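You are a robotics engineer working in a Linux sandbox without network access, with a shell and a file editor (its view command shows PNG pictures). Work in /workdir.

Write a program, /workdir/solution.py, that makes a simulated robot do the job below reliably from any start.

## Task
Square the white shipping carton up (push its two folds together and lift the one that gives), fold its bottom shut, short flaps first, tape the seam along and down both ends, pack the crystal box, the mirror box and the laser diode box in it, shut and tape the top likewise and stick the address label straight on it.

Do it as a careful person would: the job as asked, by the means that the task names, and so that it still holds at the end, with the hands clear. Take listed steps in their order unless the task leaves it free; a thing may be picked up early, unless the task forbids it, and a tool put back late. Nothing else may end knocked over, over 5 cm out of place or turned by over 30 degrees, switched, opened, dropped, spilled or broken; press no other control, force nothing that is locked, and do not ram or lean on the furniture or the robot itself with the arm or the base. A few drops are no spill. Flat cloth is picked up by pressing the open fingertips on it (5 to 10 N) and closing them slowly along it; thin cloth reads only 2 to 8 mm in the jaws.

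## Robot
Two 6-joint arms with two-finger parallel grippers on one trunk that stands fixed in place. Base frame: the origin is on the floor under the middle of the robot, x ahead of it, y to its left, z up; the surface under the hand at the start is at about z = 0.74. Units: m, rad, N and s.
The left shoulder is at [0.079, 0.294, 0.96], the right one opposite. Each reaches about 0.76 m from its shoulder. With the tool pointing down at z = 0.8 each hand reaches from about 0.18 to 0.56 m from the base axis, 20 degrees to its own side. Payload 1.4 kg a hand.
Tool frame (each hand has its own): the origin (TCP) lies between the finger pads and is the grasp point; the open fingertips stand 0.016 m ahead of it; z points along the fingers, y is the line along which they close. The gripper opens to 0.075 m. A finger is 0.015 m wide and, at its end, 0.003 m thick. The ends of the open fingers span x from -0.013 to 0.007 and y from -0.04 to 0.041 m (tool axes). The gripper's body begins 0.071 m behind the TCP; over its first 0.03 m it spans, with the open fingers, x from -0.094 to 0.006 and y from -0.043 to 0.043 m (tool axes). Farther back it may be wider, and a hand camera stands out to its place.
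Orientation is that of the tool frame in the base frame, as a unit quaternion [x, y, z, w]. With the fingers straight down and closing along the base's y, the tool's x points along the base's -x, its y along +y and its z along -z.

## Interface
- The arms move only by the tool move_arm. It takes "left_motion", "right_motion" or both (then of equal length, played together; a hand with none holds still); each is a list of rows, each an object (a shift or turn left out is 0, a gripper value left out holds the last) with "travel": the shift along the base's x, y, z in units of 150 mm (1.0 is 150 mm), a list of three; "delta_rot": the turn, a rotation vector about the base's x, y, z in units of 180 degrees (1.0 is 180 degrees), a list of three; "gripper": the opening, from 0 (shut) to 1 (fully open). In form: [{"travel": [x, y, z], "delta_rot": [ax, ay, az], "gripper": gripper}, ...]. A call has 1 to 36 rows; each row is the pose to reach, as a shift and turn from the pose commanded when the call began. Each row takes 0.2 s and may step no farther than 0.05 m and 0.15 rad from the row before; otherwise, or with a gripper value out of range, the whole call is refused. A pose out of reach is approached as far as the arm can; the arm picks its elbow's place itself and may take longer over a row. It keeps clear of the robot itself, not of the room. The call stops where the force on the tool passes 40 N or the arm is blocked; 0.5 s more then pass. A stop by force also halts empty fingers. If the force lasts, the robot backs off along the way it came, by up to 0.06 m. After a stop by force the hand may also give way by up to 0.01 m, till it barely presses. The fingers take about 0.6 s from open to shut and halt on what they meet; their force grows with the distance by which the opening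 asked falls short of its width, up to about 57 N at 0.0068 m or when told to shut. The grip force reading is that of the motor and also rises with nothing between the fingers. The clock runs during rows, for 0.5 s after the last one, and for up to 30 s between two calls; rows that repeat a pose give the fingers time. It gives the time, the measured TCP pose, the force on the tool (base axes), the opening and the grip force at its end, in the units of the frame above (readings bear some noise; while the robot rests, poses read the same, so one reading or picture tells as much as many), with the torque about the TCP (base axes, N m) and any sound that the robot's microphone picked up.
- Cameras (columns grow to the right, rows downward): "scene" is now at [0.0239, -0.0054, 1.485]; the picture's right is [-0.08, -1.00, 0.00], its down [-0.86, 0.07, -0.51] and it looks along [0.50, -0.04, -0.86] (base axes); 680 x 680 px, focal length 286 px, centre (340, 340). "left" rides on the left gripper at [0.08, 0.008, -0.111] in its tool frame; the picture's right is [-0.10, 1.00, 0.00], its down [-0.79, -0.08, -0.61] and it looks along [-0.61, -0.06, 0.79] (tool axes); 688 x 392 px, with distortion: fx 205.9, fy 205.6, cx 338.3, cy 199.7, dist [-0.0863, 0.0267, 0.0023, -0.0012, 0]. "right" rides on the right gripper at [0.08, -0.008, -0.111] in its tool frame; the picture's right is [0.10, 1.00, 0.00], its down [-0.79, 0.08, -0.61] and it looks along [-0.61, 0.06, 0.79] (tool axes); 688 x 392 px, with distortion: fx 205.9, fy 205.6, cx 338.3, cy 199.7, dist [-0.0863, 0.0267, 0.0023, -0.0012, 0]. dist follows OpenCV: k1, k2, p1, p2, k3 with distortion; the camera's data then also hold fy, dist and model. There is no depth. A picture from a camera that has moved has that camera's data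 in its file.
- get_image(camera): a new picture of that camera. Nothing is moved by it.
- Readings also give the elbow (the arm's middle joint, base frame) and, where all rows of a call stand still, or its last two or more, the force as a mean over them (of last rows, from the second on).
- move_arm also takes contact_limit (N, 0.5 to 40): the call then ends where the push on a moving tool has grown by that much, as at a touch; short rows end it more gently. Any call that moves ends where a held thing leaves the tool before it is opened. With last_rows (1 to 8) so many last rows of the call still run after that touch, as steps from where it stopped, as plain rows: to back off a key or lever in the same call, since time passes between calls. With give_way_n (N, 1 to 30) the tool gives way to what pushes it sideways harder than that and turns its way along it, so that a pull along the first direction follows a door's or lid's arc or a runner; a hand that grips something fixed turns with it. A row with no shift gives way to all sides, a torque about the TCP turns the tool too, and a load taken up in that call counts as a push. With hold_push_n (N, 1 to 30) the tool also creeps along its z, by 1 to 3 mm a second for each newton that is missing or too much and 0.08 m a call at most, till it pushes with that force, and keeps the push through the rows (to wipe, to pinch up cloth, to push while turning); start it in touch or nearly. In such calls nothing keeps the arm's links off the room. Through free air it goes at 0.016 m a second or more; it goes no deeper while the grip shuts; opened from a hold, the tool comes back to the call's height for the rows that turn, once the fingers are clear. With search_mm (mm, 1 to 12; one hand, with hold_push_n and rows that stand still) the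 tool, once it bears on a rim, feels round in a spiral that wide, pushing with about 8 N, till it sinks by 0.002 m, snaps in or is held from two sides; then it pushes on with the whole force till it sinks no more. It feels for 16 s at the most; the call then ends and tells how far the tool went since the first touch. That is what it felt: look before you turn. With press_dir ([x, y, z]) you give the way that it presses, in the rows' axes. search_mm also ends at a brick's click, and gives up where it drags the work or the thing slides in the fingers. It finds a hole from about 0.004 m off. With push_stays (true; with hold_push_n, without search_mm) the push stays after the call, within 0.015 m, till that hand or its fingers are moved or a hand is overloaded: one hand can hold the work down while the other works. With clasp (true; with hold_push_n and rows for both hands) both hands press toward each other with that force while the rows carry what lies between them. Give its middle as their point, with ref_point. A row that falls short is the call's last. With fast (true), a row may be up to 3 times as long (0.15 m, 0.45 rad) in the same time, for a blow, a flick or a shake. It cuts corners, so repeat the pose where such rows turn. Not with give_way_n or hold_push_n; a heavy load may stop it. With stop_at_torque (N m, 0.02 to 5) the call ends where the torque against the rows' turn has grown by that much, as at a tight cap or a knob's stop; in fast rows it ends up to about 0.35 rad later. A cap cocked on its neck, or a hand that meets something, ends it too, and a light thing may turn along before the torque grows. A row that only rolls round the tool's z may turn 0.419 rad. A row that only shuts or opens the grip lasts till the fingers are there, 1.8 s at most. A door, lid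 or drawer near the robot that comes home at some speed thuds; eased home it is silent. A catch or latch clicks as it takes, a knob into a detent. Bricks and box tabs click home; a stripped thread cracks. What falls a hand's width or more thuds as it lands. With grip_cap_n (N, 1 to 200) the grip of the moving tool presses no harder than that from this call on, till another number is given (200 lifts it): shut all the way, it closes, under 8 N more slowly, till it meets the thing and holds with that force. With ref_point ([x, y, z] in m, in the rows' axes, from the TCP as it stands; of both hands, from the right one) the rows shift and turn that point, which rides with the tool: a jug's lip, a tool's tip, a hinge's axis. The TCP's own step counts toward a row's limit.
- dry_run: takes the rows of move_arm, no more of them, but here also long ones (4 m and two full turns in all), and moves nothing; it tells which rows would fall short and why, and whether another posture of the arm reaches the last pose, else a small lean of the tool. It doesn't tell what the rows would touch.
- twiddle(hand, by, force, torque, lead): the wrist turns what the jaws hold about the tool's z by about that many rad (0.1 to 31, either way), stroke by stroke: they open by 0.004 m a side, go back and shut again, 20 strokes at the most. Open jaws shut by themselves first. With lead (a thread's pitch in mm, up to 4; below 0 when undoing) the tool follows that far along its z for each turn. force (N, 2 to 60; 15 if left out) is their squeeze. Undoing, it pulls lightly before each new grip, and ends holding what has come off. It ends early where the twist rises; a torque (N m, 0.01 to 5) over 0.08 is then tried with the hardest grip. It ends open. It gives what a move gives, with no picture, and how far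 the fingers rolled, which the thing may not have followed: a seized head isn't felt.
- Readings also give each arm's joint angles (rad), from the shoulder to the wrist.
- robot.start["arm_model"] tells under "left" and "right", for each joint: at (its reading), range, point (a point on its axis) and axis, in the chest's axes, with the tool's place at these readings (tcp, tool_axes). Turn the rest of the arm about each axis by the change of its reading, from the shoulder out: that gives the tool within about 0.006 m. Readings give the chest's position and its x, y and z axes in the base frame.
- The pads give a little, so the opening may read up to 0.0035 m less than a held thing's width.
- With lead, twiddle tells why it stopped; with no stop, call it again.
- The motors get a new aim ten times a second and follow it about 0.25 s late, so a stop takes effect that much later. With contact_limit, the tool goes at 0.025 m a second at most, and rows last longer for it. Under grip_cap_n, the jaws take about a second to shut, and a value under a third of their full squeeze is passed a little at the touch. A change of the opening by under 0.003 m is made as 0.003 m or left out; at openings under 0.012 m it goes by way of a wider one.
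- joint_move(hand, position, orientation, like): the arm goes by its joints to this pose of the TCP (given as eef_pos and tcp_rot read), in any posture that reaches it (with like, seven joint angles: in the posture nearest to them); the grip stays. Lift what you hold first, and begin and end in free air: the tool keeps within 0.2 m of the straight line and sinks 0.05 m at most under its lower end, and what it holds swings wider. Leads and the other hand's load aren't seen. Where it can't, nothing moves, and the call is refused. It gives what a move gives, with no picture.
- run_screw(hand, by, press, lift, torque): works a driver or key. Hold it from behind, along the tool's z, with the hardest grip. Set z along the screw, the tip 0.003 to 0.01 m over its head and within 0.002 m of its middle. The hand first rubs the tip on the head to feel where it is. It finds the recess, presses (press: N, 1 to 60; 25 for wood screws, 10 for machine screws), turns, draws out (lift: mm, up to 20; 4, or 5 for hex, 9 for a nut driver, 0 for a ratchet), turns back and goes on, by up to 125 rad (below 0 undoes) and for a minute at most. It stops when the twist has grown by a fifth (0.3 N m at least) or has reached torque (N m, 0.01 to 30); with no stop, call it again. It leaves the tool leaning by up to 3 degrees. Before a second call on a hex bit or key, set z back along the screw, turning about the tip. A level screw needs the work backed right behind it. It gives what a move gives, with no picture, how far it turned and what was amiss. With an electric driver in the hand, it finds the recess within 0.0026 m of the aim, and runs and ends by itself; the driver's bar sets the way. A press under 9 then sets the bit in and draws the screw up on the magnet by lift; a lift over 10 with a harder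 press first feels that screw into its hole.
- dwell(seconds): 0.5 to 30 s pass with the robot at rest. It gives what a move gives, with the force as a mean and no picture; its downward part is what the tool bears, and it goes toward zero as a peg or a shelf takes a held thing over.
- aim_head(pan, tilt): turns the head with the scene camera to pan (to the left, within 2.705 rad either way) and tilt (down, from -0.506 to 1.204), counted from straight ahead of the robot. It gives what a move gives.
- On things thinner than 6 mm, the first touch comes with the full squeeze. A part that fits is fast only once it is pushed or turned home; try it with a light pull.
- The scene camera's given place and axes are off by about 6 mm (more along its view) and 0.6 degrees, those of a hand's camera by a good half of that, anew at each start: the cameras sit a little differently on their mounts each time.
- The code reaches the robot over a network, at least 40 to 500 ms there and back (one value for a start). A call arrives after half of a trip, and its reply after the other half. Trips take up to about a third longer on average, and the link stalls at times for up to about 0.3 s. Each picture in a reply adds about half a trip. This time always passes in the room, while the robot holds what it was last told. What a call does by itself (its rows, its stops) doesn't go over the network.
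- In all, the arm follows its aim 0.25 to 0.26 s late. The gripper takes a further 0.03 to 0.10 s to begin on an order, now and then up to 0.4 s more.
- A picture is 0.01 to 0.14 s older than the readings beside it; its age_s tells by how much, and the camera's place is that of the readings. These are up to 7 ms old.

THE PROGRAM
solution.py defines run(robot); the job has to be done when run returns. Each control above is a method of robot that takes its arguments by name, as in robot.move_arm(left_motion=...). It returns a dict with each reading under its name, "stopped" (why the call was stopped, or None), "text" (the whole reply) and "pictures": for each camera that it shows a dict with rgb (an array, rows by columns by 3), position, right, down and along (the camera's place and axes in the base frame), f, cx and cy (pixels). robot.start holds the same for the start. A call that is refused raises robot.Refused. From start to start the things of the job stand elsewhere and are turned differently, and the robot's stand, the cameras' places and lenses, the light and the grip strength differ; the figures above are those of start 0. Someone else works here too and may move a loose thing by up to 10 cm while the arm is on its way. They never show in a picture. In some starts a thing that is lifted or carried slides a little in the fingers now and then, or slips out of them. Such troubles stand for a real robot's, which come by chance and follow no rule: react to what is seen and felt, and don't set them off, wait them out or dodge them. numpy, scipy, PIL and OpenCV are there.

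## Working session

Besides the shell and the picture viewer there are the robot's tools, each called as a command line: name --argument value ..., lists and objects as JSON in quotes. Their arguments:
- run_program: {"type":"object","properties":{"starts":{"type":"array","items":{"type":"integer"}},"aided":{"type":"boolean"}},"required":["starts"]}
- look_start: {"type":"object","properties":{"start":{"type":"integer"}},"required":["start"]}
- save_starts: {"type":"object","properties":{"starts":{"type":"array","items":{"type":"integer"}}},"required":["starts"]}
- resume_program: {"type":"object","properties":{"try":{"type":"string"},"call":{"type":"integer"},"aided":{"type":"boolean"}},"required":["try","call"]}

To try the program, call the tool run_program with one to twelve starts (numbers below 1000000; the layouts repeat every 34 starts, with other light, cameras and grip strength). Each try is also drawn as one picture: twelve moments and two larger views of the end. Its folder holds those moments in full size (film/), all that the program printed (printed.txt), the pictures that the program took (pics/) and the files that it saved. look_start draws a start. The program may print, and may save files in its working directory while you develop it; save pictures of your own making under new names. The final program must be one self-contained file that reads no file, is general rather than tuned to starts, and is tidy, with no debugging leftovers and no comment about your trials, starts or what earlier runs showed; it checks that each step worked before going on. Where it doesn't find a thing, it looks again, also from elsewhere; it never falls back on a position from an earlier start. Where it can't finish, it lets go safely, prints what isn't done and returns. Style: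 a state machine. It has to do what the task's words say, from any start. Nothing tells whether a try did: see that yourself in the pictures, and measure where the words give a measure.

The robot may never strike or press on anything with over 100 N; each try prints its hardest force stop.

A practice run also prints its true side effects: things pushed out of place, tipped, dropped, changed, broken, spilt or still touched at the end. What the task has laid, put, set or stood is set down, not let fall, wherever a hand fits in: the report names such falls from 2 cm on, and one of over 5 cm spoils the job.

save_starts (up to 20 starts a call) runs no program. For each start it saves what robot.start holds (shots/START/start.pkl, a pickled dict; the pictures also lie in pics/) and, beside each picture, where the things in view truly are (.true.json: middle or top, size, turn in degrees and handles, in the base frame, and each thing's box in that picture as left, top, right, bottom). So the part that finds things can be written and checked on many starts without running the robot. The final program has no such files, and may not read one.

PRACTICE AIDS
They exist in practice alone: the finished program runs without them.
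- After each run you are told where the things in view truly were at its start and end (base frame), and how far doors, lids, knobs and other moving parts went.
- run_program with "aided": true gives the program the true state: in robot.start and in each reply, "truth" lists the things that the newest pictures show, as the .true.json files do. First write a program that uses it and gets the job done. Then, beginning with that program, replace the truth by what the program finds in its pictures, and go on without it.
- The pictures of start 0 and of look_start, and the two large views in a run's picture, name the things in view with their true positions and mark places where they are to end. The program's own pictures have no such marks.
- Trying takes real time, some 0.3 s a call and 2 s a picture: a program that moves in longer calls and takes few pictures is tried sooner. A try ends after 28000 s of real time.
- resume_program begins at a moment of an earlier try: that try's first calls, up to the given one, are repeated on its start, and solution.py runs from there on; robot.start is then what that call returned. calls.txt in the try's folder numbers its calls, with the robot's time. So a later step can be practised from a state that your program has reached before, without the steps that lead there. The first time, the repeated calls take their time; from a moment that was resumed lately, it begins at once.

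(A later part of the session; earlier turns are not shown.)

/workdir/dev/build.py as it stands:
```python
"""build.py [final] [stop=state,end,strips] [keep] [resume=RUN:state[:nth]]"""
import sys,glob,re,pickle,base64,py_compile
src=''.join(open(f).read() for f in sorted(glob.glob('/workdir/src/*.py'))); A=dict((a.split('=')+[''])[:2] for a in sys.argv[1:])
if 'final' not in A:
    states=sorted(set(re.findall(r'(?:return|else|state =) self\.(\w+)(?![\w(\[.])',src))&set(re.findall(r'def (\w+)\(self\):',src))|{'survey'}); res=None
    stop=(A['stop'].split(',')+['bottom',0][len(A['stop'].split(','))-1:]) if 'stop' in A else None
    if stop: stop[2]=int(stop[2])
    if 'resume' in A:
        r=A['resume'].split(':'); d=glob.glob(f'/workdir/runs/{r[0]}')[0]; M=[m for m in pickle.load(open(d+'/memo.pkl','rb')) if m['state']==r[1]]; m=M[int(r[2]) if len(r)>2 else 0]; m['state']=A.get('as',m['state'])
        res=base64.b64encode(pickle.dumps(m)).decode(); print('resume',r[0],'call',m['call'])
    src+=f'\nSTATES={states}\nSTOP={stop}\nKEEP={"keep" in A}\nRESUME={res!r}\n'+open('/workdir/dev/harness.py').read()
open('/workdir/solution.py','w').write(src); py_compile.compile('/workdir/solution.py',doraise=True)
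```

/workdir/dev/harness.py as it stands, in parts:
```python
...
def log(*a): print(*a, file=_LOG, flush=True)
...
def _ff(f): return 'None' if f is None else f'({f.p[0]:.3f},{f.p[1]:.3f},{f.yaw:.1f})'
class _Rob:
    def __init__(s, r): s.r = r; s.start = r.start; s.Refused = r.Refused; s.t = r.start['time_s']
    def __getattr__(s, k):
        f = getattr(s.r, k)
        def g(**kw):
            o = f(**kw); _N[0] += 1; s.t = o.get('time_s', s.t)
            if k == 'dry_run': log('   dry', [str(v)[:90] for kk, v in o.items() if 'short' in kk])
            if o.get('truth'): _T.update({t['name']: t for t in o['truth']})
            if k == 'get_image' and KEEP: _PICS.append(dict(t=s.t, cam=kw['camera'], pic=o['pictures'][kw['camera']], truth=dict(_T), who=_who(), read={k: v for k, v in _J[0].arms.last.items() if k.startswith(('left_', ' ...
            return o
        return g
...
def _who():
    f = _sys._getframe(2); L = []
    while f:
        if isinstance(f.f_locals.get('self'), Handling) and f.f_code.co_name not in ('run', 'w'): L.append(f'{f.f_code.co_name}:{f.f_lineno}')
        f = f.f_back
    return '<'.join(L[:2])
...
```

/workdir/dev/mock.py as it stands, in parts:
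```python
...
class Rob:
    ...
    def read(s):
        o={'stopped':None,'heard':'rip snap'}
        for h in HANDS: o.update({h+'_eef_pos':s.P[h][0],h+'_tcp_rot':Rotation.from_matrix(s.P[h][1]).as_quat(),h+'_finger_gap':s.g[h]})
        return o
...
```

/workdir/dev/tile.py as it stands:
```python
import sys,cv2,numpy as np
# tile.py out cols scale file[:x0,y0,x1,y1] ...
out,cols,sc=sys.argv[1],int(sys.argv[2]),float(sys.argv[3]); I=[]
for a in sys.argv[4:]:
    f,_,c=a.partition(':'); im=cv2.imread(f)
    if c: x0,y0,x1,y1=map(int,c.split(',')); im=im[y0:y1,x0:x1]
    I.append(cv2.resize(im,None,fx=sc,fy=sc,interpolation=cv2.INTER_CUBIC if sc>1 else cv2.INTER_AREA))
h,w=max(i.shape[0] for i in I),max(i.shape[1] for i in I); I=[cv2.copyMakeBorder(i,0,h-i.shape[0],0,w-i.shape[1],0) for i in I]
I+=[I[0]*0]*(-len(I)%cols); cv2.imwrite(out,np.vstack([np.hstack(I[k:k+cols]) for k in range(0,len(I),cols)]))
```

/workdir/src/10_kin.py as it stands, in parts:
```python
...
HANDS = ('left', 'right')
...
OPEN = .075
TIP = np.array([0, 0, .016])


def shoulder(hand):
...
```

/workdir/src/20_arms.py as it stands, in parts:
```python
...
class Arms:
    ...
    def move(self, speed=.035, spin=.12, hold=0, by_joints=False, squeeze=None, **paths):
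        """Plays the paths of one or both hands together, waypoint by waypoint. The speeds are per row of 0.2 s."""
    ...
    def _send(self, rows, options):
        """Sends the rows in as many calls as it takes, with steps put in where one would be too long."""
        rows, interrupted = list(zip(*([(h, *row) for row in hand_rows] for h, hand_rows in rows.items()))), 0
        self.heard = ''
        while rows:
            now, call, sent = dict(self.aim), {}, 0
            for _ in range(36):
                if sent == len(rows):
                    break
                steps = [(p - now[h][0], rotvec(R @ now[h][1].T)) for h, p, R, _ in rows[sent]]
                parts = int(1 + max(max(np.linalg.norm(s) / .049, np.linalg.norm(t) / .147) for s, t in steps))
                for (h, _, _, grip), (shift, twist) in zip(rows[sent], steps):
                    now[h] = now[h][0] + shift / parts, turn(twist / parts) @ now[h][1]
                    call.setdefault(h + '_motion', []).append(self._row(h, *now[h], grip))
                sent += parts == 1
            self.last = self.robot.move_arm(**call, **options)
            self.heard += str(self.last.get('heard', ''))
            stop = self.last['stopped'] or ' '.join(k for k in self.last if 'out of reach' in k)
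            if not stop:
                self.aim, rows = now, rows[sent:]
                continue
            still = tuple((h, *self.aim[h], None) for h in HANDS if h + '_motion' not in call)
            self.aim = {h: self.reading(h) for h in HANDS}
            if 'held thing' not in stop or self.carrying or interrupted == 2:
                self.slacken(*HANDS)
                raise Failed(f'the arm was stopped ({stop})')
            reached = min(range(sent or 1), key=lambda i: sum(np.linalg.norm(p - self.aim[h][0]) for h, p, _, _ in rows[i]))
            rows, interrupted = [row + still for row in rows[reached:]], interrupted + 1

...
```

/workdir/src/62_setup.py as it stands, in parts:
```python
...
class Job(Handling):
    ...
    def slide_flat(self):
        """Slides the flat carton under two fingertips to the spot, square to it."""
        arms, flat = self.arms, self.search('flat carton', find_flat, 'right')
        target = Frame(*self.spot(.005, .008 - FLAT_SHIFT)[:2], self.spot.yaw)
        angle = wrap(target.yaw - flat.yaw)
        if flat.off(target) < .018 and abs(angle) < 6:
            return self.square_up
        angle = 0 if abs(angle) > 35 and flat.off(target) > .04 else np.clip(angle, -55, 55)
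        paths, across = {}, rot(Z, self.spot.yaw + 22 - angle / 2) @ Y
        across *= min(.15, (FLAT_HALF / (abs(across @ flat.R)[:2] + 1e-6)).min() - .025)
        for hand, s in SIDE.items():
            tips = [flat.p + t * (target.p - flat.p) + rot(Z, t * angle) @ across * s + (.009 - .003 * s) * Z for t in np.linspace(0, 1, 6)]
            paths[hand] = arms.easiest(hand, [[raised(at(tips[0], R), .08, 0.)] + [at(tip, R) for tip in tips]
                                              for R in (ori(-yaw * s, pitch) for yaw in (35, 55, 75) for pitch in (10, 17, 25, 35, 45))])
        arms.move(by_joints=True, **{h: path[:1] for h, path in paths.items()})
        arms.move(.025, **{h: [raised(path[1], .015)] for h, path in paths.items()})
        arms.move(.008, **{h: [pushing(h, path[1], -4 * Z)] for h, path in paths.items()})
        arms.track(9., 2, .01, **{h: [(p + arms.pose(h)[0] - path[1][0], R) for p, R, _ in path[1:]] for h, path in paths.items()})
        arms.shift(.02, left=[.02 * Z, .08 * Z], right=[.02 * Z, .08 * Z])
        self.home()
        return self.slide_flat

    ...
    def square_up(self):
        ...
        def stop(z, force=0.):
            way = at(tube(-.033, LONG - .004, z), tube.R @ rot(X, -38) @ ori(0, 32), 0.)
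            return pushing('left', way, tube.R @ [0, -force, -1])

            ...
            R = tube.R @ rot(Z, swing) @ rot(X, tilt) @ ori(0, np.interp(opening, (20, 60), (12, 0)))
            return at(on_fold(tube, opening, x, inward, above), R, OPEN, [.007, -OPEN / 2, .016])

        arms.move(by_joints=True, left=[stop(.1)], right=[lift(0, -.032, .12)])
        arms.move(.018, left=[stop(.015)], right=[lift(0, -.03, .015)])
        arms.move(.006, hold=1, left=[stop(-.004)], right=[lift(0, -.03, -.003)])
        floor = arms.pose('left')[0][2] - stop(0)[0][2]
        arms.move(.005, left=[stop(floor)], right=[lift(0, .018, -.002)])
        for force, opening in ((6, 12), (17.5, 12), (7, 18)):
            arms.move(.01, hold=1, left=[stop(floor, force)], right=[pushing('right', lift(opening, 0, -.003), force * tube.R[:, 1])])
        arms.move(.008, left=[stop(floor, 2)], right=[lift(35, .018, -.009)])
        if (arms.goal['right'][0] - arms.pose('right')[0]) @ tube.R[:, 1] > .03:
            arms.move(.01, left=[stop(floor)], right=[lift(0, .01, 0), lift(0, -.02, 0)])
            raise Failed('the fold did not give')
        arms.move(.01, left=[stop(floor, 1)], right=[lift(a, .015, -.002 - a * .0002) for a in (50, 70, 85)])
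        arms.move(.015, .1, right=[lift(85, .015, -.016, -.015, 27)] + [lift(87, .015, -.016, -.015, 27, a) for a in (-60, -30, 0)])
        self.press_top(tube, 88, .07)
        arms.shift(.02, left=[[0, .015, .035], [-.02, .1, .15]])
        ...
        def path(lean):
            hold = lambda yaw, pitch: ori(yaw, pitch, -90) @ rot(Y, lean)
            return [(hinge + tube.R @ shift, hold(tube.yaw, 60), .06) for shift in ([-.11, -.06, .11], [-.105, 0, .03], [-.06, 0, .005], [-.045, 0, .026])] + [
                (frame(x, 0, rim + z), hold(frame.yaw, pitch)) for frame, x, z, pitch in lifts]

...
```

```bash
cd /workdir; for r in 111_start44 111_start82 111_start47 111_start43 111_start126; do grep -n "== square_up" -A10 runs/$r/log.txt | tail -8 | cut -d']' -f2- | sed -E 's/ +/ /g; s/square_up//; s/ m[0-9]+//g; s/g75//; s/g0//' | cut -c1-150; echo; done; sed -n 1,3p runs/111_start42/calls.txt; grep -n "^8[0-3] \|^11[3-6] " runs/111_start42/calls.txt | cut -c1-400
```

```text
 :1170 l e[-4,4,-6] a2 F[0,0,0]  r e[2,-2,1] a0 F[0,0,0]  | C[0.418, -0.095, 0.742] y-90 t0 rz0.744 w2
 :1171 l e[-4,4,5] a1 F[6,-9,-12]  r e[2,-1,3] a0 F[0,0,-2]  | C[0.418, -0.095, 0.742] y-90 t0 rz0.744 w2
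 :1173 l e[-4,4,0] a1 F[3,-5,-6]  r e[2,-16,1] a3 F[0,3,0]  | C[0.417, -0.082, 0.742] y-90 t0 rz0.744 w2
 :1175 l e[-6,2,1] a2 F[3,-10,-6]  r e[1,2,-1] a1 F[0,6,1]  | C[0.417, -0.081, 0.751] y-90 t5 rz0.768 w2
 :1175 l e[-7,-5,3] a4 F[2,-20,-3]  LAG112 r e[9,11,11] a6 F[0,17,-5]  LAG109 | C[0.42, -0.083, 0.743] y-88 t1 rz0.766 w18
 :1175 l e[-5,-1,1] a3 F[2,-10,-4]  r e[4,4,1] a4 F[0,7,0]  | C[0.419, -0.083, 0.742] y-89 t0 rz0.768 w20
 :1176 l e[-3,2,0] a2 F[2,-5,-4]  r e[2,-22,-3] a5 F[0,4,1]  | C[0.418, -0.083, 0.745] y-90 t2 rz0.786 w29
 :1180 l e[-1,4,0] a1 F[2,-4,-4]  r e[1,-11,0] a3 F[0,2,-1]  | C[0.42, -0.083, 0.743] y-90 t1 rz0.819 w88

 :1170 l e[-6,6,-7] a2 F[1,-1,-1]  r e[1,-1,2] a0 F[0,0,-1]  | C[0.347, -0.098, 0.742] y-78 t0 rz0.744 w2
 :1171 l e[-4,4,4] a1 F[5,-8,-11]  r e[3,0,3] a1 F[0,0,-2]  | C[0.347, -0.098, 0.742] y-78 t0 rz0.744 w2
 :1173 l e[-4,4,0] a1 F[3,-5,-7]  r e[2,-16,0] a3 F[0,2,1]  | C[0.347, -0.098, 0.742] y-78 t0 rz0.744 w2
 :1175 l e[-4,1,2] a1 F[3,-10,-6]  r e[2,3,0] a2 F[0,6,0]  | C[0.347, -0.098, 0.742] y-78 t0 rz0.769 w2
 :1175 l e[-9,-5,4] a4 F[3,-22,-5]  LAG117 r e[12,12,14] a7 F[0,17,-6]  LAG110 | C[0.347, -0.098, 0.742] y-78 t0 rz0.768 w19
 :1175 l e[-7,-3,2] a3 F[2,-9,-4]  r e[5,3,2] a4 F[0,7,-1]  LAG47 | C[0.347, -0.098, 0.742] y-78 t0 rz0.768 w21
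 :1176 l e[-6,0,1] a2 F[2,-5,-5]  r e[2,-24,-3] a5 F[0,4,1]  | C[0.347, -0.098, 0.742] y-78 t0 rz0.786 w28
 :1180 l e[-3,2,0] a1 F[2,-4,-4]  r e[2,-10,1] a2 F[0,2,-1]  | C[0.347, -0.098, 0.742] y-78 t0 rz0.819 w89

 :1170 l e[-4,5,-5] a2 F[1,-1,-1]  r e[1,-1,2] a0 F[0,0,-1]  | C[0.426, -0.096, 0.742] y-89 t0 rz0.744 w2
 :1171 l e[-3,4,4] a1 F[5,-7,-10]  r e[2,-1,3] a0 F[0,0,-1]  | C[0.426, -0.096, 0.742] y-89 t0 rz0.744 w2
 :1173 l e[-3,4,0] a1 F[3,-4,-6]  r e[5,-16,1] a3 F[0,2,0]  | C[0.427, -0.083, 0.742] y-89 t0 rz0.744 w2
 :1175 l e[-4,1,2] a1 F[3,-10,-6]  r e[1,2,0] a2 F[0,6,0]  | C[0.425, -0.083, 0.751] y-89 t4 rz0.767 w2
 :1175 l e[-3,-4,5] a3 F[2,-21,-4]  LAG112 r e[6,12,12] a6 F[0,17,-6]  LAG110 | C[0.427, -0.083, 0.743] y-88 t2 rz0.766 w18
 :1175 l e[-4,-1,2] a3 F[2,-10,-4]  r e[4,4,0] a4 F[0,7,0]  LAG46 | C[0.425, -0.084, 0.743] y-88 t1 rz0.767 w19
 :1176 l e[-4,0,1] a2 F[2,-5,-5]  r e[3,-25,-3] a5 F[0,4,1]  | C[0.425, -0.085, 0.747] y-89 t2 rz0.787 w26
 :1180 l e[-3,1,1] a1 F[2,-4,-5]  r e[2,-10,1] a2 F[0,2,-1]  | C[0.425, -0.087, 0.743] y-89 t1 rz0.819 w89

 :1170 l e[-4,5,-4] a2 F[1,-2,-3]  r e[1,0,4] a0 F[0,0,-2]  | C[0.409, -0.101, 0.742] y-92 t0 rz0.744 w2
 :1171 l e[-6,6,2] a1 F[5,-9,-11]  r e[1,0,3] a0 F[0,0,-2]  | C[0.409, -0.101, 0.742] y-92 t0 rz0.744 w2
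 :1173 l e[-6,5,0] a1 F[4,-7,-9]  r e[1,-13,0] a3 F[0,2,0]  | C[0.41, -0.086, 0.742] y-92 t0 rz0.744 w2
 :1175 l e[-7,3,2] a1 F[4,-13,-9]  r e[-1,5,-1] a2 F[0,6,0]  | C[0.407, -0.085, 0.751] y-92 t5 rz0.769 w2
 :1175 l e[-10,-5,4] a5 F[2,-22,-4]  LAG106 r e[8,13,12] a7 F[1,17,-7]  LAG103 | C[0.408, -0.089, 0.743] y-90 t1 rz0.767 w19
 :1175 l e[-9,-2,2] a4 F[2,-10,-5]  r e[5,5,2] a4 F[0,7,-1]  | C[0.407, -0.09, 0.742] y-91 t0 rz0.769 w21
 :1176 l e[-7,0,1] a2 F[2,-5,-5]  r e[-1,-21,-2] a5 F[0,3,0]  | C[0.406, -0.091, 0.744] y-92 t1 rz0.786 w31
 :1180 l e[-4,1,1] a1 F[2,-4,-4]  r e[0,-9,1] a2 F[0,2,-1]  | C[0.408, -0.092, 0.743] y-92 t0 rz0.819 w89

 :1170 l e[-5,5,-7] a2 F[0,0,0]  r e[0,-1,2] a1 F[0,0,-1]  | C[0.319, 0.002, 0.742] y-69 t0 rz0.744 w2
 :1171 l e[-3,5,3] a1 F[5,-7,-10]  r e[1,0,2] a0 F[0,0,-1]  | C[0.319, 0.002, 0.742] y-69 t0 rz0.744 w2
 :1173 l e[-3,5,0] a1 F[3,-5,-7]  r e[1,-15,-2] a3 F[0,2,1]  | C[0.319, 0.002, 0.742] y-69 t0 rz0.744 w2
 :1175 l e[-4,3,2] a1 F[3,-12,-7]  r e[0,4,-1] a2 F[0,6,0]  | C[0.319, 0.002, 0.742] y-69 t0 rz0.744 w2
 :1175 l e[-6,-3,4] a3 F[2,-22,-5]  LAG114 r e[9,14,10] a7 F[0,17,-5]  LAG105 | C[0.319, 0.002, 0.742] y-69 t0 rz0.744 w18
 :1175 l e[-5,0,2] a3 F[3,-11,-5]  r e[2,7,1] a4 F[0,7,0]  | C[0.319, 0.002, 0.742] y-69 t0 rz0.744 w21
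 :1176 l e[-4,2,1] a2 F[2,-6,-5]  r e[1,-21,-2] a5 F[0,3,1]  | C[0.319, 0.002, 0.742] y-69 t0 rz0.744 w28
 :1180 l e[-3,2,1] a1 F[2,-4,-5]  r e[-1,-10,-1] a3 F[0,2,-1]  | C[0.319, 0.002, 0.742] y-69 t0 rz0.744 w88

1 1.3 s aim_head
2 4.1 s move_arm
3 4.2 s get_image
80:80 115.2 s move_arm
81:81 117.8 s move_arm
82:82 119.6 s move_arm
83:83 121.8 s move_arm
113:113 165.8 s move_arm
114:114 168.4 s move_arm
115:115 171.4 s move_arm
116:116 173.1 s move_arm
```

```bash
cd /workdir; grep -n "find_gun\|put_back\|take:839.*take_gun\|tape:1392\|held" runs/111_start47/log.txt | sed -E 's/ +/ /g; s/\|.*//; s/stopped in (row [0-9]+).*/\1/' | cut -c1-150; ls runs/111_start47/pics | tail -3; ls runs/111_start47/film; ls runs/111_start126/pics | tail -8
```

```text
4: ? find_gun (0.435,-0.510,354.7) 
39: ? find_gun (0.435,-0.510,354.7) T(0.502,-0.091,14.0)
44: 54 [77] take:839<take_gun:1051 r e[0,0,2] a0 F[0,0,-1] g22 m60 
51: ? find_gun (0.396,-0.459,250.0) T(0.502,-0.091,14.0)
185: ? find_gun (0.396,-0.459,250.1) T(0.399,-0.081,-2.0)
190: 193 [353] take:839<take_gun:1051 r e[1,0,3] a0 F[0,-1,-1] g22 m38 
192: 195 [355] tape:1392 r e[-4,-4,0] a2 F[0,0,5] g22 m38 H[81,-16,31] gf60 
194: held (array([-5., 3., 22.]), array([-0.3, 0.8, -0.8]))
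247: 227 [413] put_back:869<tape:1405 r e[-4,-5,3] a2 F[0,-1,4] g22 m37 H[83,-16,35] gf60 
248: 228 [416] put_back:871<tape:1405 r e[-5,-3,5] a2 F[1,0,-2] g22 m37 H[83,-17,33] gf60 
249: 229 [417] let_go:851<put_back:872 r e[0,-1,3] a1 F[0,0,-1] g44 m37 
250: 230 [419] let_go:852<put_back:872 r e[-1,1,-4] a0 F[0,0,1] g44 m36 
278: ? find_gun (0.394,-0.467,250.3) T(0.419,-0.090,178.0)
283: 259 [484] take:839<take_gun:1051 r e[1,1,0] a0 F[0,0,0] g22 m37 
285: 261 [485] tape:1392 r e[-5,-3,-2] a2 F[0,0,6] g22 m37 H[82,-17,27] gf60 
287: held (array([-2., 2., 21.]), array([ 0.2, 0.7, -0.8]))
337: 290 [536] put_back:869<tape:1405 r e[0,0,0] a0 F[0,0,0] g0 m38 H[58,-18,70] gf46 row 32
338:!! tape Failed('the arm was stopped (row 32
544: ? find_gun (0.405,-0.473,246.5) T(0.272,-0.142,181.0)
549: 494 [934] take:839<take_gun:1051 r e[1,0,1] a1 F[0,0,0] g22 m40 
551: 496 [936] tape:1392 r e[-5,-2,-1] a2 F[0,0,5] g22 m40 H[81,-17,29] gf60 
553: held (array([-5., 2., 20.]), array([ 0.1, 0.3, -0.4]))
606: 528 [995] put_back:869<tape:1405 r e[-4,-5,4] a2 F[0,-1,4] g22 m37 H[83,-16,28] gf60 
607: 529 [997] put_back:871<tape:1405 r e[-4,0,1] a1 F[0,0,-1] g22 m37 H[82,-17,27] gf60 
608: 530 [998] let_go:851<put_back:872 r e[-1,0,1] a0 F[0,0,0] g44 m37 
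609: 531 [1000] let_go:852<put_back:872 r e[0,0,-2] a0 F[0,0,1] g44 m36 
637: ? find_gun (0.395,-0.461,250.2) T(0.591,-0.154,-5.0)
642: 560 [1066] take:839<take_gun:1051 r e[1,0,1] a0 F[0,0,-1] g22 m37 
644: 562 [1068] tape:1392 r e[-5,-3,0] a2 F[0,0,5] g22 m37 H[81,-16,28] gf60 
646: held (array([-6., 2., 20.]), array([-0. , 0.5, -0.3]))
696: 591 [1119] put_back:869<tape:1405 r e[0,0,0] a0 F[0,0,0] g0 m38 H[33,-23,91] gf46 thud row 32
697:!! tape Failed('the arm was stopped (row 32
712: ? find_gun (0.427,-0.468,240.8) T(0.591,-0.155,-5.0)
713: ? find_gun (0.427,-0.468,240.8) T(0.591,-0.155,-5.0)
718: 611 [1152] take:839<take_gun:1051 r e[1,0,2] a1 F[0,0,-1] g22 m25 
725: ? find_gun (0.426,-0.506,353.2) T(0.591,-0.155,-5.0)
727: ? find_gun (0.426,-0.506,353.2) T(0.591,-0.155,-5.0)
694_scene.png
695_scene.json
695_scene.png
00_0s.png
01_202s.png
02_474s.png
03_611s.png
04_749s.png
05_925s.png
06_1006s.png
07_1057s.png
08_1144s.png
09_1167s.png
10_1250s.png
11_1272s.png
662_right.json
662_right.png
672_scene.json
672_scene.png
673_scene.json
673_scene.png
675_right.json
675_right.png
```

```bash
cd /workdir; grep -n "put_back:869\|tape:139[24]\|tape:1404\|  held" runs/111_start126/log.txt runs/111_start47/log.txt | sed -E 's/ +/ /g; s/\|.*//; s/stopped in (row [0-9]+).*/\1/; s/runs.111_//; s/log.txt//; s/r e.*g22//' | cut -c1-150; grep -h "thud\|held thing" runs/*/log.txt 2>/dev/null | grep -v "^!!" | wc -l; grep "held thing" runs/{09[3-9],1[01]*}*/log.txt | grep -v "!!" | sed -E 's/ +/ /g; s/\|.*//; s/stopped in (row [0-9]+).*/\1/; s/runs.//; s/log.txt//;' | cut -c1-170; ls runs/111_start126/pics/*scene.png | tail -12 | head -3
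```

```text
start126/:179: 182 [343] tape:1392  m35 H[81,-18,30] gf54 
start126/:180: 183 [351] tape:1394  m57 H[81,-17,26] gf53 
start126/:181: held (array([-9., -0., 28.]), array([0.7, 1.8, 0.6]))
start126/:233: 213 [396] tape:1404  m54 H[80,-20,29] gf53 
start126/:234: 214 [403] put_back:869<tape:1405  m33 H[67,-16,63] gf52 
start126/:272: 248 [478] tape:1392  m34 H[84,-18,30] gf53 
start126/:273: 249 [486] tape:1394  m58 H[83,-16,26] gf53 
start126/:274: held (array([-8., 0., 27.]), array([0.3, 1.4, 0.5]))
start126/:323: 276 [523] tape:1404  m54 H[82,-19,29] gf53 
start126/:324: 277 [530] put_back:869<tape:1405  m33 H[86,-16,30] gf53 
start126/:536: 482 [937] tape:1392  m34 H[84,-18,31] gf52 
start126/:537: 483 [944] tape:1394  m55 H[82,-18,27] gf53 
start126/:538: held (array([-11., 0., 24.]), array([0.3, 0.9, 0.6]))
start126/:590: 513 [990] tape:1404  m46 H[82,-18,31] gf53 snap 
start126/:591: 514 [997] put_back:869<tape:1405  m33 H[85,-17,31] gf53 
start126/:629: 548 [1071] tape:1392  m34 H[84,-17,32] gf53 
start126/:630: 549 [1078] tape:1394 r e[0,0,0] a0 F[0,0,0] g0 m51 thud row 26
start47/:192: 195 [355] tape:1392  m38 H[81,-16,31] gf60 
start47/:193: 196 [362] tape:1394  m56 H[83,-14,19] gf60 
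start47/:194: held (array([-5., 3., 22.]), array([-0.3, 0.8, -0.8]))
start47/:246: 226 [406] tape:1404  m59 H[83,-16,20] gf60 
start47/:247: 227 [413] put_back:869<tape:1405  m37 H[83,-16,35] gf60 
start47/:285: 261 [485] tape:1392  m37 H[82,-17,27] gf60 
start47/:286: 262 [492] tape:1394  m57 H[86,-14,17] gf60 
start47/:287: held (array([-2., 2., 21.]), array([ 0.2, 0.7, -0.8]))
start47/:336: 289 [528] tape:1404  m58 H[84,-16,18] gf60 snap 
start47/:337: 290 [536] put_back:869<tape:1405 r e[0,0,0] a0 F[0,0,0] g0 m38 H[58,-18,70] gf46 row 32
start47/:551: 496 [936] tape:1392  m40 H[81,-17,29] gf60 
start47/:552: 497 [943] tape:1394  m55 H[83,-13,19] gf60 
start47/:553: held (array([-5., 2., 20.]), array([ 0.1, 0.3, -0.4]))
start47/:605: 527 [988] tape:1404  m50 H[83,-17,20] gf60 snap 
start47/:606: 528 [995] put_back:869<tape:1405  m37 H[83,-16,28] gf60 
start47/:644: 562 [1068] tape:1392  m37 H[81,-16,28] gf60 
start47/:645: 563 [1075] tape:1394  m55 H[82,-15,20] gf60 
start47/:646: held (array([-6., 2., 20.]), array([-0. , 0.5, -0.3]))
start47/:695: 590 [1112] tape:1404  m54 H[82,-17,19] gf60 snap 
start47/:696: 591 [1119] put_back:869<tape:1405 r e[0,0,0] a0 F[0,0,0] g0 m38 H[33,-23,91] gf46 thud row 32
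8
093_start0/: 620 [1138] lay_gun:1043<return_gun:1488 r e[0,0,0] a0 F[0,0,0] g0 m33 H[-60,12,69] gf44 row 4
102_start35/: 40 [61] make_room:1021 l e[0,0,0] a0 F[0,0,0] g24 m44 row 3
105_start60/: 69 [96] lay_gun:1051<turn_gun:1065 r e[0,0,0] a0 F[0,0,0] g0 m64 H[-43,21,67] gf32 row 5
111_start126/: 549 [1078] tape:1394 r e[0,0,0] a0 F[0,0,0] g0 m51 thud row 26
111_start47/: 290 [536] put_back:869<tape:1405 r e[0,0,0] a0 F[0,0,0] g0 m38 H[58,-18,70] gf46 row 32
111_start47/: 591 [1119] put_back:869<tape:1405 r e[0,0,0] a0 F[0,0,0] g0 m38 H[33,-23,91] gf46 thud row 32
runs/111_start126/pics/627_scene.png
runs/111_start126/pics/630_scene.png
runs/111_start126/pics/632_scene.png
```

```bash
cd /workdir; sed -n 232,238p runs/111_start126/log.txt | sed -E 's/ +/ /g; s/\|.*//' | cut -c1-190; grep -n "find_gun" runs/111_start126/log.txt | cut -c1-50; grep -h "put_back:8[0-9]*<tape" runs/{09[3-9],1[01]*}*/log.txt | grep -o "H\[[^]]*\]" | awk -F'[][,]' '{print $4}' | sort -n | uniq -c | tr '\n' ';'; python3 dev/tile.py /tmp/a.png 2 2 runs/111_start126/pics/627_scene.png:380,200,680,500 runs/111_start126/pics/632_scene.png:380,200,680,500; ls runs/111_start126/pics | sed -n '/^6[23]/p' | grep png | tr '\n' ' '
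```

```text
 212 [394] tape:1403 l e[2,4,-8] a2 F[0,1,-8] g60 m39 LAG47 r e[4,1,5] a1 F[-4,0,4] g22 m30 H[80,-17,27] gf53 snap 
 213 [396] tape:1404 r e[3,1,2] a1 F[-2,0,4] g22 m54 H[80,-20,29] gf53 
 214 [403] put_back:869<tape:1405 r e[-9,-22,29] a10 F[1,0,-2] g22 m33 H[67,-16,63] gf52 
 215 [406] put_back:871<tape:1405 r e[2,-3,-2] a2 F[0,1,2] g22 m33 H[88,-16,23] gf53 
 216 [408] let_go:851<put_back:872 r e[9,8,-13] a7 F[-1,0,5] g44 m33 
 217 [410] let_go:852<put_back:872 r e[7,18,-34] a10 F[-2,0,13] g44 m33 
 218 [411] tape:1406 l e[-1,0,-4] a0 F[0,1,1] g60 m27 
4:  ? find_gun (0.294,-0.527,31.1) T(0.319,0.002,2
25:  ? find_gun (0.294,-0.527,31.1) T(0.319,0.002,
37:  ? find_gun (0.398,-0.453,250.1) T(0.319,0.002
172:  ? find_gun (0.398,-0.453,250.1) T(0.408,-0.0
265:  ? find_gun (0.400,-0.466,249.1) T(0.417,-0.0
529:  ? find_gun (0.394,-0.460,249.4) T(0.274,-0.1
622:  ? find_gun (0.395,-0.461,249.5) T(0.590,-0.1
649:  ? find_gun None T(0.590,-0.156,-5.0)
651:  ? find_gun None T(0.590,-0.156,-5.0)
652:  ? find_gun None T(0.590,-0.156,-5.0)
655:  ? find_gun None T(0.590,-0.156,-5.0)
656:  ? find_gun None T(0.590,-0.156,-5.0)
676:  ? find_gun None T(0.590,-0.156,-5.0)
678:  ? find_gun None T(0.590,-0.156,-5.0)
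679:  ? find_gun None T(0.590,-0.156,-5.0)
682:  ? find_gun None T(0.590,-0.156,-5.0)
683:  ? find_gun None T(0.590,-0.156,-5.0)
703:  ? find_gun None T(0.590,-0.156,-5.0)
705:  ? find_gun None T(0.590,-0.156,-5.0)
706:  ? find_gun None T(0.590,-0.156,-5.0)
709:  ? find_gun None T(0.590,-0.156,-5.0)
710:  ? find_gun None T(0.590,-0.156,-5.0)
      2 -5;      4 -4;     11 -3;     21 -2;     12 -1;      4 0;      1 1;      1 3;      2 19;      1 23;      1 26;      8 27;     13 28;     25 29;     26 30;     22 31;     13 32;      4 33;      7 34;      3 35;      1 36;      1 37;      2 39;      1 40;      1 63;      1 66;      1 70;      1 91;622_scene.png 623_scene.png 625_right.png 627_scene.png 630_scene.png 632_scene.png 633_right.png 636_scene.png 637_right.png 
```

View /tmp/a.png

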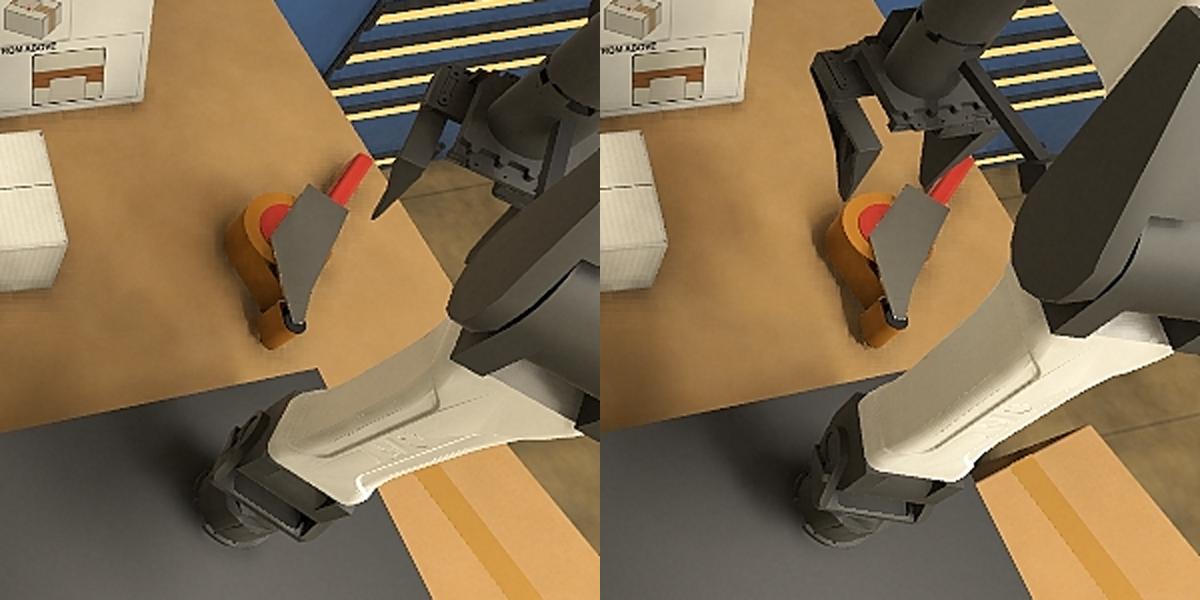

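```bash
cd /workdir; python3 - <<'E'
import sys; sys.path.insert(0,'dev'); from ed import *
sub("for _ in range(36):","for _ in range(MOST_ROWS):")
sub("TIP = np.array([0, 0, .016])\n","TIP = np.array([0, 0, .016])\nMOST_ROWS = 36\n")
s=open('dev/harness.py').read()
s=s.replace("""            if o.get('truth'):""","""            if k == 'move_arm':
                _odd = {kk: str(v)[:200] for kk, v in o.items() if kk not in _USUAL and kk not in s.start and v}
                if _odd and not o['stopped']: log('   ODD', _odd)
                _w = [round(float(np.linalg.norm(o[h + '_wrist_force']))) for h in HANDS]
                if max(_w) > 24: log('   W', _w, [np.round(o[h + '_wrist_force']).astype(int).tolist() for h in HANDS])
            if o.get('truth'):""")
s=s.replace("class _Rob:","_USUAL = {'stopped', 'text', 'heard', 'truth', 'pictures'}\nclass _Rob:")
open('dev/harness.py','w').write(s)
E
python3 dev/build.py resume=111_start42:square_up:1 stop=check_square
```

```text
resume 111_start42 call 107
```

resume_program --try "111_start42" --call 107 --aided true

```text
start 42: the program ran to its end; ended at 182 s after 15 calls; force stops 2, the hardest at 40 N; side effects: none; picture: runs/112_start42/film.png
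truly, at the start (base frame, m): white shipping carton middle [0.451, -0.086, 0.742], turned -88.0 degrees; crystal box middle [0.419, 0.29, 0.757], turned -51.0 degrees; white shipping carton inside top [0.407, -0.088, 0.818], turned -88.0 degrees; mirror box middle [0.345, 0.068, 0.757], turned -61.0 degrees; laser diode box middle [0.363, 0.187, 0.755], turned -13.0 degrees; address label middle [0.552, 0.12, 0.815], turned -83.0 degrees; white shipping carton front bottom flap middle [0.362, -0.089, 0.742], turned to 0.0 degrees (shut 90.0, open 0.0); white shipping carton left bottom flap middle [0.365, -0.054, 0.748], turned to 0.0 degrees (shut 90.0, open 0.0); white shipping carton back bottom flap middle [0.368, -0.239, 0.751], turned to 0.0 degrees (shut 90.0, open 0.0); white shipping carton left wall middle [0.45, -0.051, 0.748], turned to 2.0 degrees (shut 90.0, open 0.0); white shipping carton back wall middle [0.457, -0.236, 0.751], turned to 178.0 degrees (shut 90.0, open 0.0); label feeder middle [0.578, 0.123, 0.777], turned -83.0 degrees; white shipping carton left top flap middle [0.535, -0.047, 0.748], turned to 0.0 degrees (shut 90.0, open 0.0); white shipping carton front top flap middle [0.54, -0.082, 0.742], turned to 0.0 degrees (shut 90.0, open 0.0); white shipping carton back top flap middle [0.546, -0.232, 0.751], turned to 0.0 degrees (shut 90.0, open 0.0)
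truly, at the end (base frame, m): white shipping carton middle [0.408, -0.119, 0.742], turned -86.0 degrees; crystal box middle [0.419, 0.29, 0.757], turned -51.0 degrees; white shipping carton inside top [0.363, -0.122, 0.818], turned -86.0 degrees; mirror box middle [0.323, 0.33, 0.757], turned -83.0 degrees; laser diode box middle [0.363, 0.187, 0.755], turned -13.0 degrees; address label middle [0.552, 0.12, 0.815], turned -83.0 degrees; red tape gun middle [0.383, -0.551, 0.769], turned -111.0 degrees; white shipping carton back bottom flap middle [0.329, -0.274, 0.751], turned to -0.3 degrees (shut 90.0, open 0.0); white shipping carton back wall middle [0.418, -0.268, 0.751], turned to 178.0 degrees (shut 90.0, open 0.0); white shipping carton back top flap middle [0.506, -0.262, 0.751], turned to 0.1 degrees (shut 90.0, open 0.0); white shipping carton front bottom flap middle [0.319, -0.124, 0.742], turned to 0.7 degrees (shut 90.0, open 0.0); label feeder middle [0.578, 0.123, 0.777], turned -83.0 degrees
truly, parts that move: white shipping carton front bottom flap turns from 90 (shut) to 0 (open) degrees: 0 at the start, 0 to 1 on the way, 0.7 at the end; white shipping carton left bottom flap turns from 90 (shut) to 0 (open) degrees: 0 at the start, -0.9 to 0.4 on the way, -0.3 at the end; white shipping carton back bottom flap turns from 90 (shut) to 0 (open) degrees: 0 at the start, -0.3 to 0 on the way, -0.3 at the end; white shipping carton left wall turns from 90 (shut) to 0 (open) degrees: 2 at the start, 2 to 2.9 on the way, 2 at the end; white shipping carton back wall turns from 90 (shut) to 0 (open) degrees: 178 at the start, 177.1 to 178 on the way, 178 at the end; white shipping carton left top flap turns from 90 (shut) to 0 (open) degrees: 0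 at the start, 0 to 0.1 on the way, 0.1 at the end; white shipping carton front top flap turns from 90 (shut) to 0 (open) degrees: 0 at the start, 0 to 0.3 on the way, 0.3 at the end; white shipping carton back top flap turns from 90 (shut) to 0 (open) degrees: 0 at the start, 0 to 0.1 on the way, 0.1 at the end
square_up: the arm was stopped (stopped in row 8 (left hand): the force on the tool passed its limit at 40 N (the readings are from after the stop); the commanded pose is now the measured one)
The job is at its end.
```

```bash
cd /workdir; sed -E 's/ +/ /g; s/square_up//' runs/112*/log.txt | cut -c1-330 | head -24
```

```text
==  bottom call 107 t 154 | 
 ? find_flat (0.414,-0.169,0.7) T(0.414,-0.097,0.0)
 ODD {"left joints allow a turn about the tool's z of": '[2.967, -1.047]', "right joints allow a turn about the tool's z of": '[0.698, -3.491]'}
 109 [158] :1170 l e[-1,3,-2] a1 F[1,-1,-2] g0 m36 r e[-3,3,1] a1 F[0,0,-1] g75 m33 | C[0.414, -0.097, 0.742] y-90 t0 w2
 ODD {"left joints allow a turn about the tool's z of": '[2.967, -1.047]', "right joints allow a turn about the tool's z of": '[0.698, -3.491]'}
 110 [160] :1171 l e[-4,4,-2] a1 F[2,-3,-4] g0 m34 r e[0,2,3] a1 F[0,0,-2] g75 m42 | C[0.414, -0.097, 0.742] y-90 t0 w2
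 ODD {"left joints allow a turn about the tool's z of": '[2.967, -1.047]', "right joints allow a turn about the tool's z of": '[0.698, -3.491]'}
 111 [161] :1172 l e[-4,3,6] a1 F[6,-9,-13] g0 m35 r e[1,2,3] a1 F[0,0,-2] g75 m42 | C[0.414, -0.097, 0.742] y-90 t0 w2
 ODD {"left joints allow a turn about the tool's z of": '[2.967, -1.047]', "right joints allow a turn about the tool's z of": '[0.524, -3.665]'}
 112 [164] :1174 l e[-2,2,0] a0 F[2,-3,-4] g0 m34 r e[1,-20,1] a4 F[0,3,0] g75 m34 | C[0.414, -0.086, 0.742] y-90 t0 w2
 ODD {"left joints allow a turn about the tool's z of": '[2.967, -1.047]', "right joints allow a turn about the tool's z of": '[0.524, -3.665]'}
 113 [166] :1176 l e[-1,1,2] a1 F[2,-9,-4] g0 m34 r e[0,0,0] a1 F[0,6,0] g75 m37 | C[0.415, -0.084, 0.751] y-90 t5 w2
 114 [168] :1176 l e[0,0,0] a0 F[0,0,0] g0 m34 r e[0,0,0] a0 F[0,0,0] g75 m38 stopped in row 8 (left hand): the force on the tool passed its limit at 40 N (the readings are from after the stop); the commanded pose is now the measured one | C[0.408, -0.119, 0.742] y-86 t0 w2
!!  Failed('the arm was stopped (stopped in row 8 (left hand): the force on the tool passed its limit at 40 N (the readings are from after the stop); the commanded pose is now the measured one)')
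 ODD {'left_mean force': '[-0.19, -0.46, -0.11]', 'right_mean force': '[-0.4, -0.38, 0.04]', "right joints allow a turn about the tool's z of": '[0.524, -3.665]'}
 115 [169] ease_off:861<recover:1587 r e[-2,12,0] a4 F[0,-2,0] g75 m38 | C[0.408, -0.119, 0.742] y-86 t0 w2
 ODD {'left_mean force': '[0.32, -0.52, 0.05]', 'right_mean force': '[-0.13, -0.33, -0.06]', "right joints allow a turn about the tool's z of": '[0.524, -3.665]'}
 116 [170] ease_off:864<recover:1587 r e[-2,12,0] a4 F[0,-2,0] g75 m38 | C[0.408, -0.119, 0.742] y-86 t0 w2
 ODD {"right joints allow a turn about the tool's z of": '[0.524, -3.665]'}
 117 [172] ease_off:866<recover:1587 r e[-6,12,-3] a4 F[0,-2,2] g75 m29 | C[0.408, -0.119, 0.742] y-86 t0 w2
 ODD {"right joints allow a turn about the tool's z of": '[2.269, -2.094]'}
 118 [174] home:815<recover:1587 r e[-3,13,-1] a4 F[0,-2,1] g75 m12 | C[0.408, -0.119, 0.742] y-86 t0 w2
 ODD {"left joints allow a turn about the tool's z of": '[2.967, -1.047]'}
 119 [176] ease_off:861<recover:1587 l e[3,6,-4] a2 F[-1,-1,0] g0 m34 | C[0.408, -0.119, 0.742] y-86 t0 w2
```

```bash
cd /workdir; python3 - <<'E'
import sys; sys.path.insert(0,'dev'); from ed import *
s=open('dev/harness.py').read()
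s=s.replace("kk not in s.start and v}","kk not in s.start and v and 'allow a turn' not in kk and 'mean force' not in kk}").replace("if max(_w) > 24","if max(_w) > (8 if 'square' in _who() else 26)")
open('dev/harness.py','w').write(s)
sub("for force, opening in ((6, 12), (17.5, 12), (7, 18)):","for force, opening in ((6, 12), (9, 12), (12, 12), (14, 12), (16, 12), (18, 12), (7, 18)):")
sub("arms.move(.01, hold=1, left=[stop(floor, force)]","arms.move(.01, hold=1, left=[stop(floor, .78 * force)]")
E
python3 dev/build.py resume=111_start42:square_up:1 stop=check_square
```

```text
resume 111_start42 call 107
```

resume_program --try "111_start42" --call 107 --aided true

```text
start 42: the program ran to its end; ended at 185 s after 18 calls; force stops 1, the hardest at 40 N; side effects: none; picture: runs/113_start42/film.png
truly, at the start (base frame, m): white shipping carton middle [0.451, -0.086, 0.742], turned -88.0 degrees; crystal box middle [0.419, 0.29, 0.757], turned -51.0 degrees; white shipping carton inside top [0.407, -0.088, 0.818], turned -88.0 degrees; mirror box middle [0.345, 0.068, 0.757], turned -61.0 degrees; laser diode box middle [0.363, 0.187, 0.755], turned -13.0 degrees; address label middle [0.552, 0.12, 0.815], turned -83.0 degrees; white shipping carton front bottom flap middle [0.362, -0.089, 0.742], turned to 0.0 degrees (shut 90.0, open 0.0); white shipping carton left bottom flap middle [0.365, -0.054, 0.748], turned to 0.0 degrees (shut 90.0, open 0.0); white shipping carton back bottom flap middle [0.368, -0.239, 0.751], turned to 0.0 degrees (shut 90.0, open 0.0); white shipping carton left wall middle [0.45, -0.051, 0.748], turned to 2.0 degrees (shut 90.0, open 0.0); white shipping carton back wall middle [0.457, -0.236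, 0.751], turned to 178.0 degrees (shut 90.0, open 0.0); label feeder middle [0.578, 0.123, 0.777], turned -83.0 degrees; white shipping carton left top flap middle [0.535, -0.047, 0.748], turned to 0.0 degrees (shut 90.0, open 0.0); white shipping carton front top flap middle [0.54, -0.082, 0.742], turned to 0.0 degrees (shut 90.0, open 0.0); white shipping carton back top flap middle [0.546, -0.232, 0.751], turned to 0.0 degrees (shut 90.0, open 0.0)
truly, at the end (base frame, m): white shipping carton middle [0.402, -0.097, 0.742], turned -95.0 degrees; crystal box middle [0.419, 0.29, 0.757], turned -51.0 degrees; white shipping carton inside top [0.358, -0.093, 0.818], turned -95.0 degrees; mirror box middle [0.323, 0.33, 0.757], turned -83.0 degrees; laser diode box middle [0.363, 0.187, 0.755], turned -13.0 degrees; address label middle [0.552, 0.12, 0.815], turned -83.0 degrees; red tape gun middle [0.383, -0.551, 0.769], turned -111.0 degrees; white shipping carton right bottom flap middle [0.301, -0.273, 0.746], turned to 0.4 degrees (shut 90.0, open 0.0); white shipping carton back bottom flap middle [0.3, -0.238, 0.753], turned to 0.0 degrees (shut 90.0, open 0.0); white shipping carton right wall middle [0.386, -0.281, 0.745], turned to 2.7 degrees (shut 90.0, open 0.0); white shipping carton back wall middle [0.389, -0.246, 0.753], turned to 177.3 degrees (shut 90.0, open 0.0); white shipping carton back top flap middle [0.477, -0.254, 0.753], turned to 0.2 degrees (shut 90.0, open 0.0); white shipping carton left bottom flap middle [0.321, -0.054, 0.749], turned to -0.2 degrees (shut 90.0, open 0.0); label feeder middle [0.578, 0.123, 0.777], turned -83.0 degrees
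truly, parts that move: white shipping carton front bottom flap turns from 90 (shut) to 0 (open) degrees: 0 at the start, 0 to 1.1 on the way, 0.7 at the end; white shipping carton left bottom flap turns from 90 (shut) to 0 (open) degrees: 0 at the start, -0.3 to 0.4 on the way, -0.2 at the end; white shipping carton back bottom flap turns from 90 (shut) to 0 (open) degrees: 0 at the start, 0 to 0 on the way, 0 at the end; white shipping carton left wall turns from 90 (shut) to 0 (open) degrees: 2 at the start, 2 to 16.9 on the way, 2.7 at the end; white shipping carton back wall turns from 90 (shut) to 0 (open) degrees: 178 at the start, 163.1 to 178 on the way, 177.3 at the end; white shipping carton left top flap turns from 90 (shut) to 0 (open) degrees: 0 at the start, 0 to 0.1 on the way, 0.1 at the end; white shipping carton front top flap turns from 90 (shut) to 0 (open) degrees: 0 at the start, 0 to 0.3 on the way, 0.2 at the end; white shipping carton back top flap turns from 90 (shut) to 0 (open) degrees: 0 at the start, 0 to 0.2 on the way, 0.2 at the end
square_up: the arm was stopped (stopped in row 3 (left hand): the force on the tool passed its limit at 40 N (the readings are from after the stop); the commanded pose is now the measured one)
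The job is at its end.
```

```bash
cd /workdir; sed -E 's/ +/ /g; s/square_up//; s/ (g0|g75|m[0-9]+)//g' runs/113*/log.txt | cut -c1-230 | head -28
```

```text
==  bottom call 107 t 154 | 
 ? find_flat (0.414,-0.169,0.7) T(0.414,-0.097,0.0)
 109 [158] :1170 l e[-2,3,-2] a1 F[1,-2,-2] r e[-3,3,1] a1 F[0,0,-1] | C[0.414, -0.097, 0.742] y-90 t0 w2
 110 [160] :1171 l e[-5,4,-3] a1 F[2,-2,-3] r e[0,3,3] a1 F[0,0,-2] | C[0.414, -0.097, 0.742] y-90 t0 w2
 W [15, 1] [[-4, 7, 12], [1, 0, 1]]
 111 [161] :1172 l e[-4,2,6] a1 F[6,-9,-12] r e[1,3,3] a1 F[0,0,-2] | C[0.414, -0.097, 0.742] y-90 t0 w2
 112 [164] :1174 l e[-4,3,1] a1 F[3,-4,-6] r e[1,-19,1] a4 F[0,3,0] | C[0.413, -0.085, 0.742] y-89 t0 w2
 W [9, 8] [[-2, 8, 4], [1, -8, 0]]
 113 [166] :1176 l e[-4,1,1] a2 F[3,-9,-6] r e[1,0,-1] a1 F[0,6,0] | C[0.413, -0.084, 0.751] y-89 t5 w2
 W [12, 11] [[-2, 11, 4], [1, -11, 0]]
 114 [167] :1176 l e[-3,2,2] a2 F[3,-12,-7] r e[3,5,3] a2 F[0,9,-2] LAG58 | C[0.414, -0.083, 0.742] y-89 t1 w15
 W [15, 17] [[-2, 14, 5], [2, -16, 2]]
 115 [168] :1176 l e[-3,1,3] a2 F[3,-14,-6] LAG61 r e[3,7,6] a4 F[0,12,-3] LAG76 | C[0.414, -0.083, 0.742] y-89 t1 w16
 W [17, 19] [[-1, 17, 4], [1, -19, 4]]
 116 [170] :1176 l e[-3,1,3] a2 F[3,-16,-6] LAG73 r e[3,9,9] a5 F[0,14,-5] LAG87 | C[0.415, -0.082, 0.743] y-89 t1 w17
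 117 [171] :1176 l e[0,0,0] a0 F[0,0,0] r e[0,0,0] a0 F[0,0,0] stopped in row 3 (left hand): the force on the tool passed its limit at 40 N (the readings are from after the stop); the commanded pose is now the measured one | C[0.4
!!  Failed('the arm was stopped (stopped in row 3 (left hand): the force on the tool passed its limit at 40 N (the readings are from after the stop); the commanded pose is now the measured one)')
 118 [172] ease_off:861<recover:1587 r e[-1,11,0] a4 F[0,-2,0] | C[0.414, -0.084, 0.743] y-90 t0 w2
 119 [173] ease_off:864<recover:1587 r e[-1,11,0] a4 F[0,-2,0] | C[0.412, -0.085, 0.743] y-92 t1 w2
 120 [175] ease_off:866<recover:1587 r e[-4,13,-3] a4 F[0,-2,2] | C[0.409, -0.088, 0.744] y-94 t1 w2
 121 [178] home:815<recover:1587 r e[-2,13,0] a4 F[0,-2,0] | C[0.407, -0.088, 0.744] y-95 t1 w2
 122 [178] ease_off:861<recover:1587 l e[-2,-3,1] a1 F[0,0,0] | C[0.405, -0.091, 0.745] y-95 t1 w2
 123 [180] ease_off:864<recover:1587 l e[-1,-3,2] a1 F[0,1,0] g12 | C[0.404, -0.097, 0.747] y-96 t3 w3
 124 [182] ease_off:866<recover:1587 l e[-3,-4,0] a1 F[-1,3,2] g12 | C[0.402, -0.097, 0.742] y-95 t0 w3
 125 [185] home:815<recover:1587 l e[-3,-7,1] a2 F[0,1,-1] g12 | C[0.402, -0.097, 0.742] y-95 t0 w3
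== check_square bottom call 125 t 185 | C[0.402, -0.097, 0.742] y-95 t0 w3
END C[0.402, -0.097, 0.742] y-95 t0 w3 {'left': [0.2, 1.6, -0.2, 0.4, 0.2, 1.2, 2.9, -1.7, 7.1], 'right': [0.1, -0.9, 1.4, -0.3, -0.6, -0.5, 6.0, -0.6, -2.1]}
```

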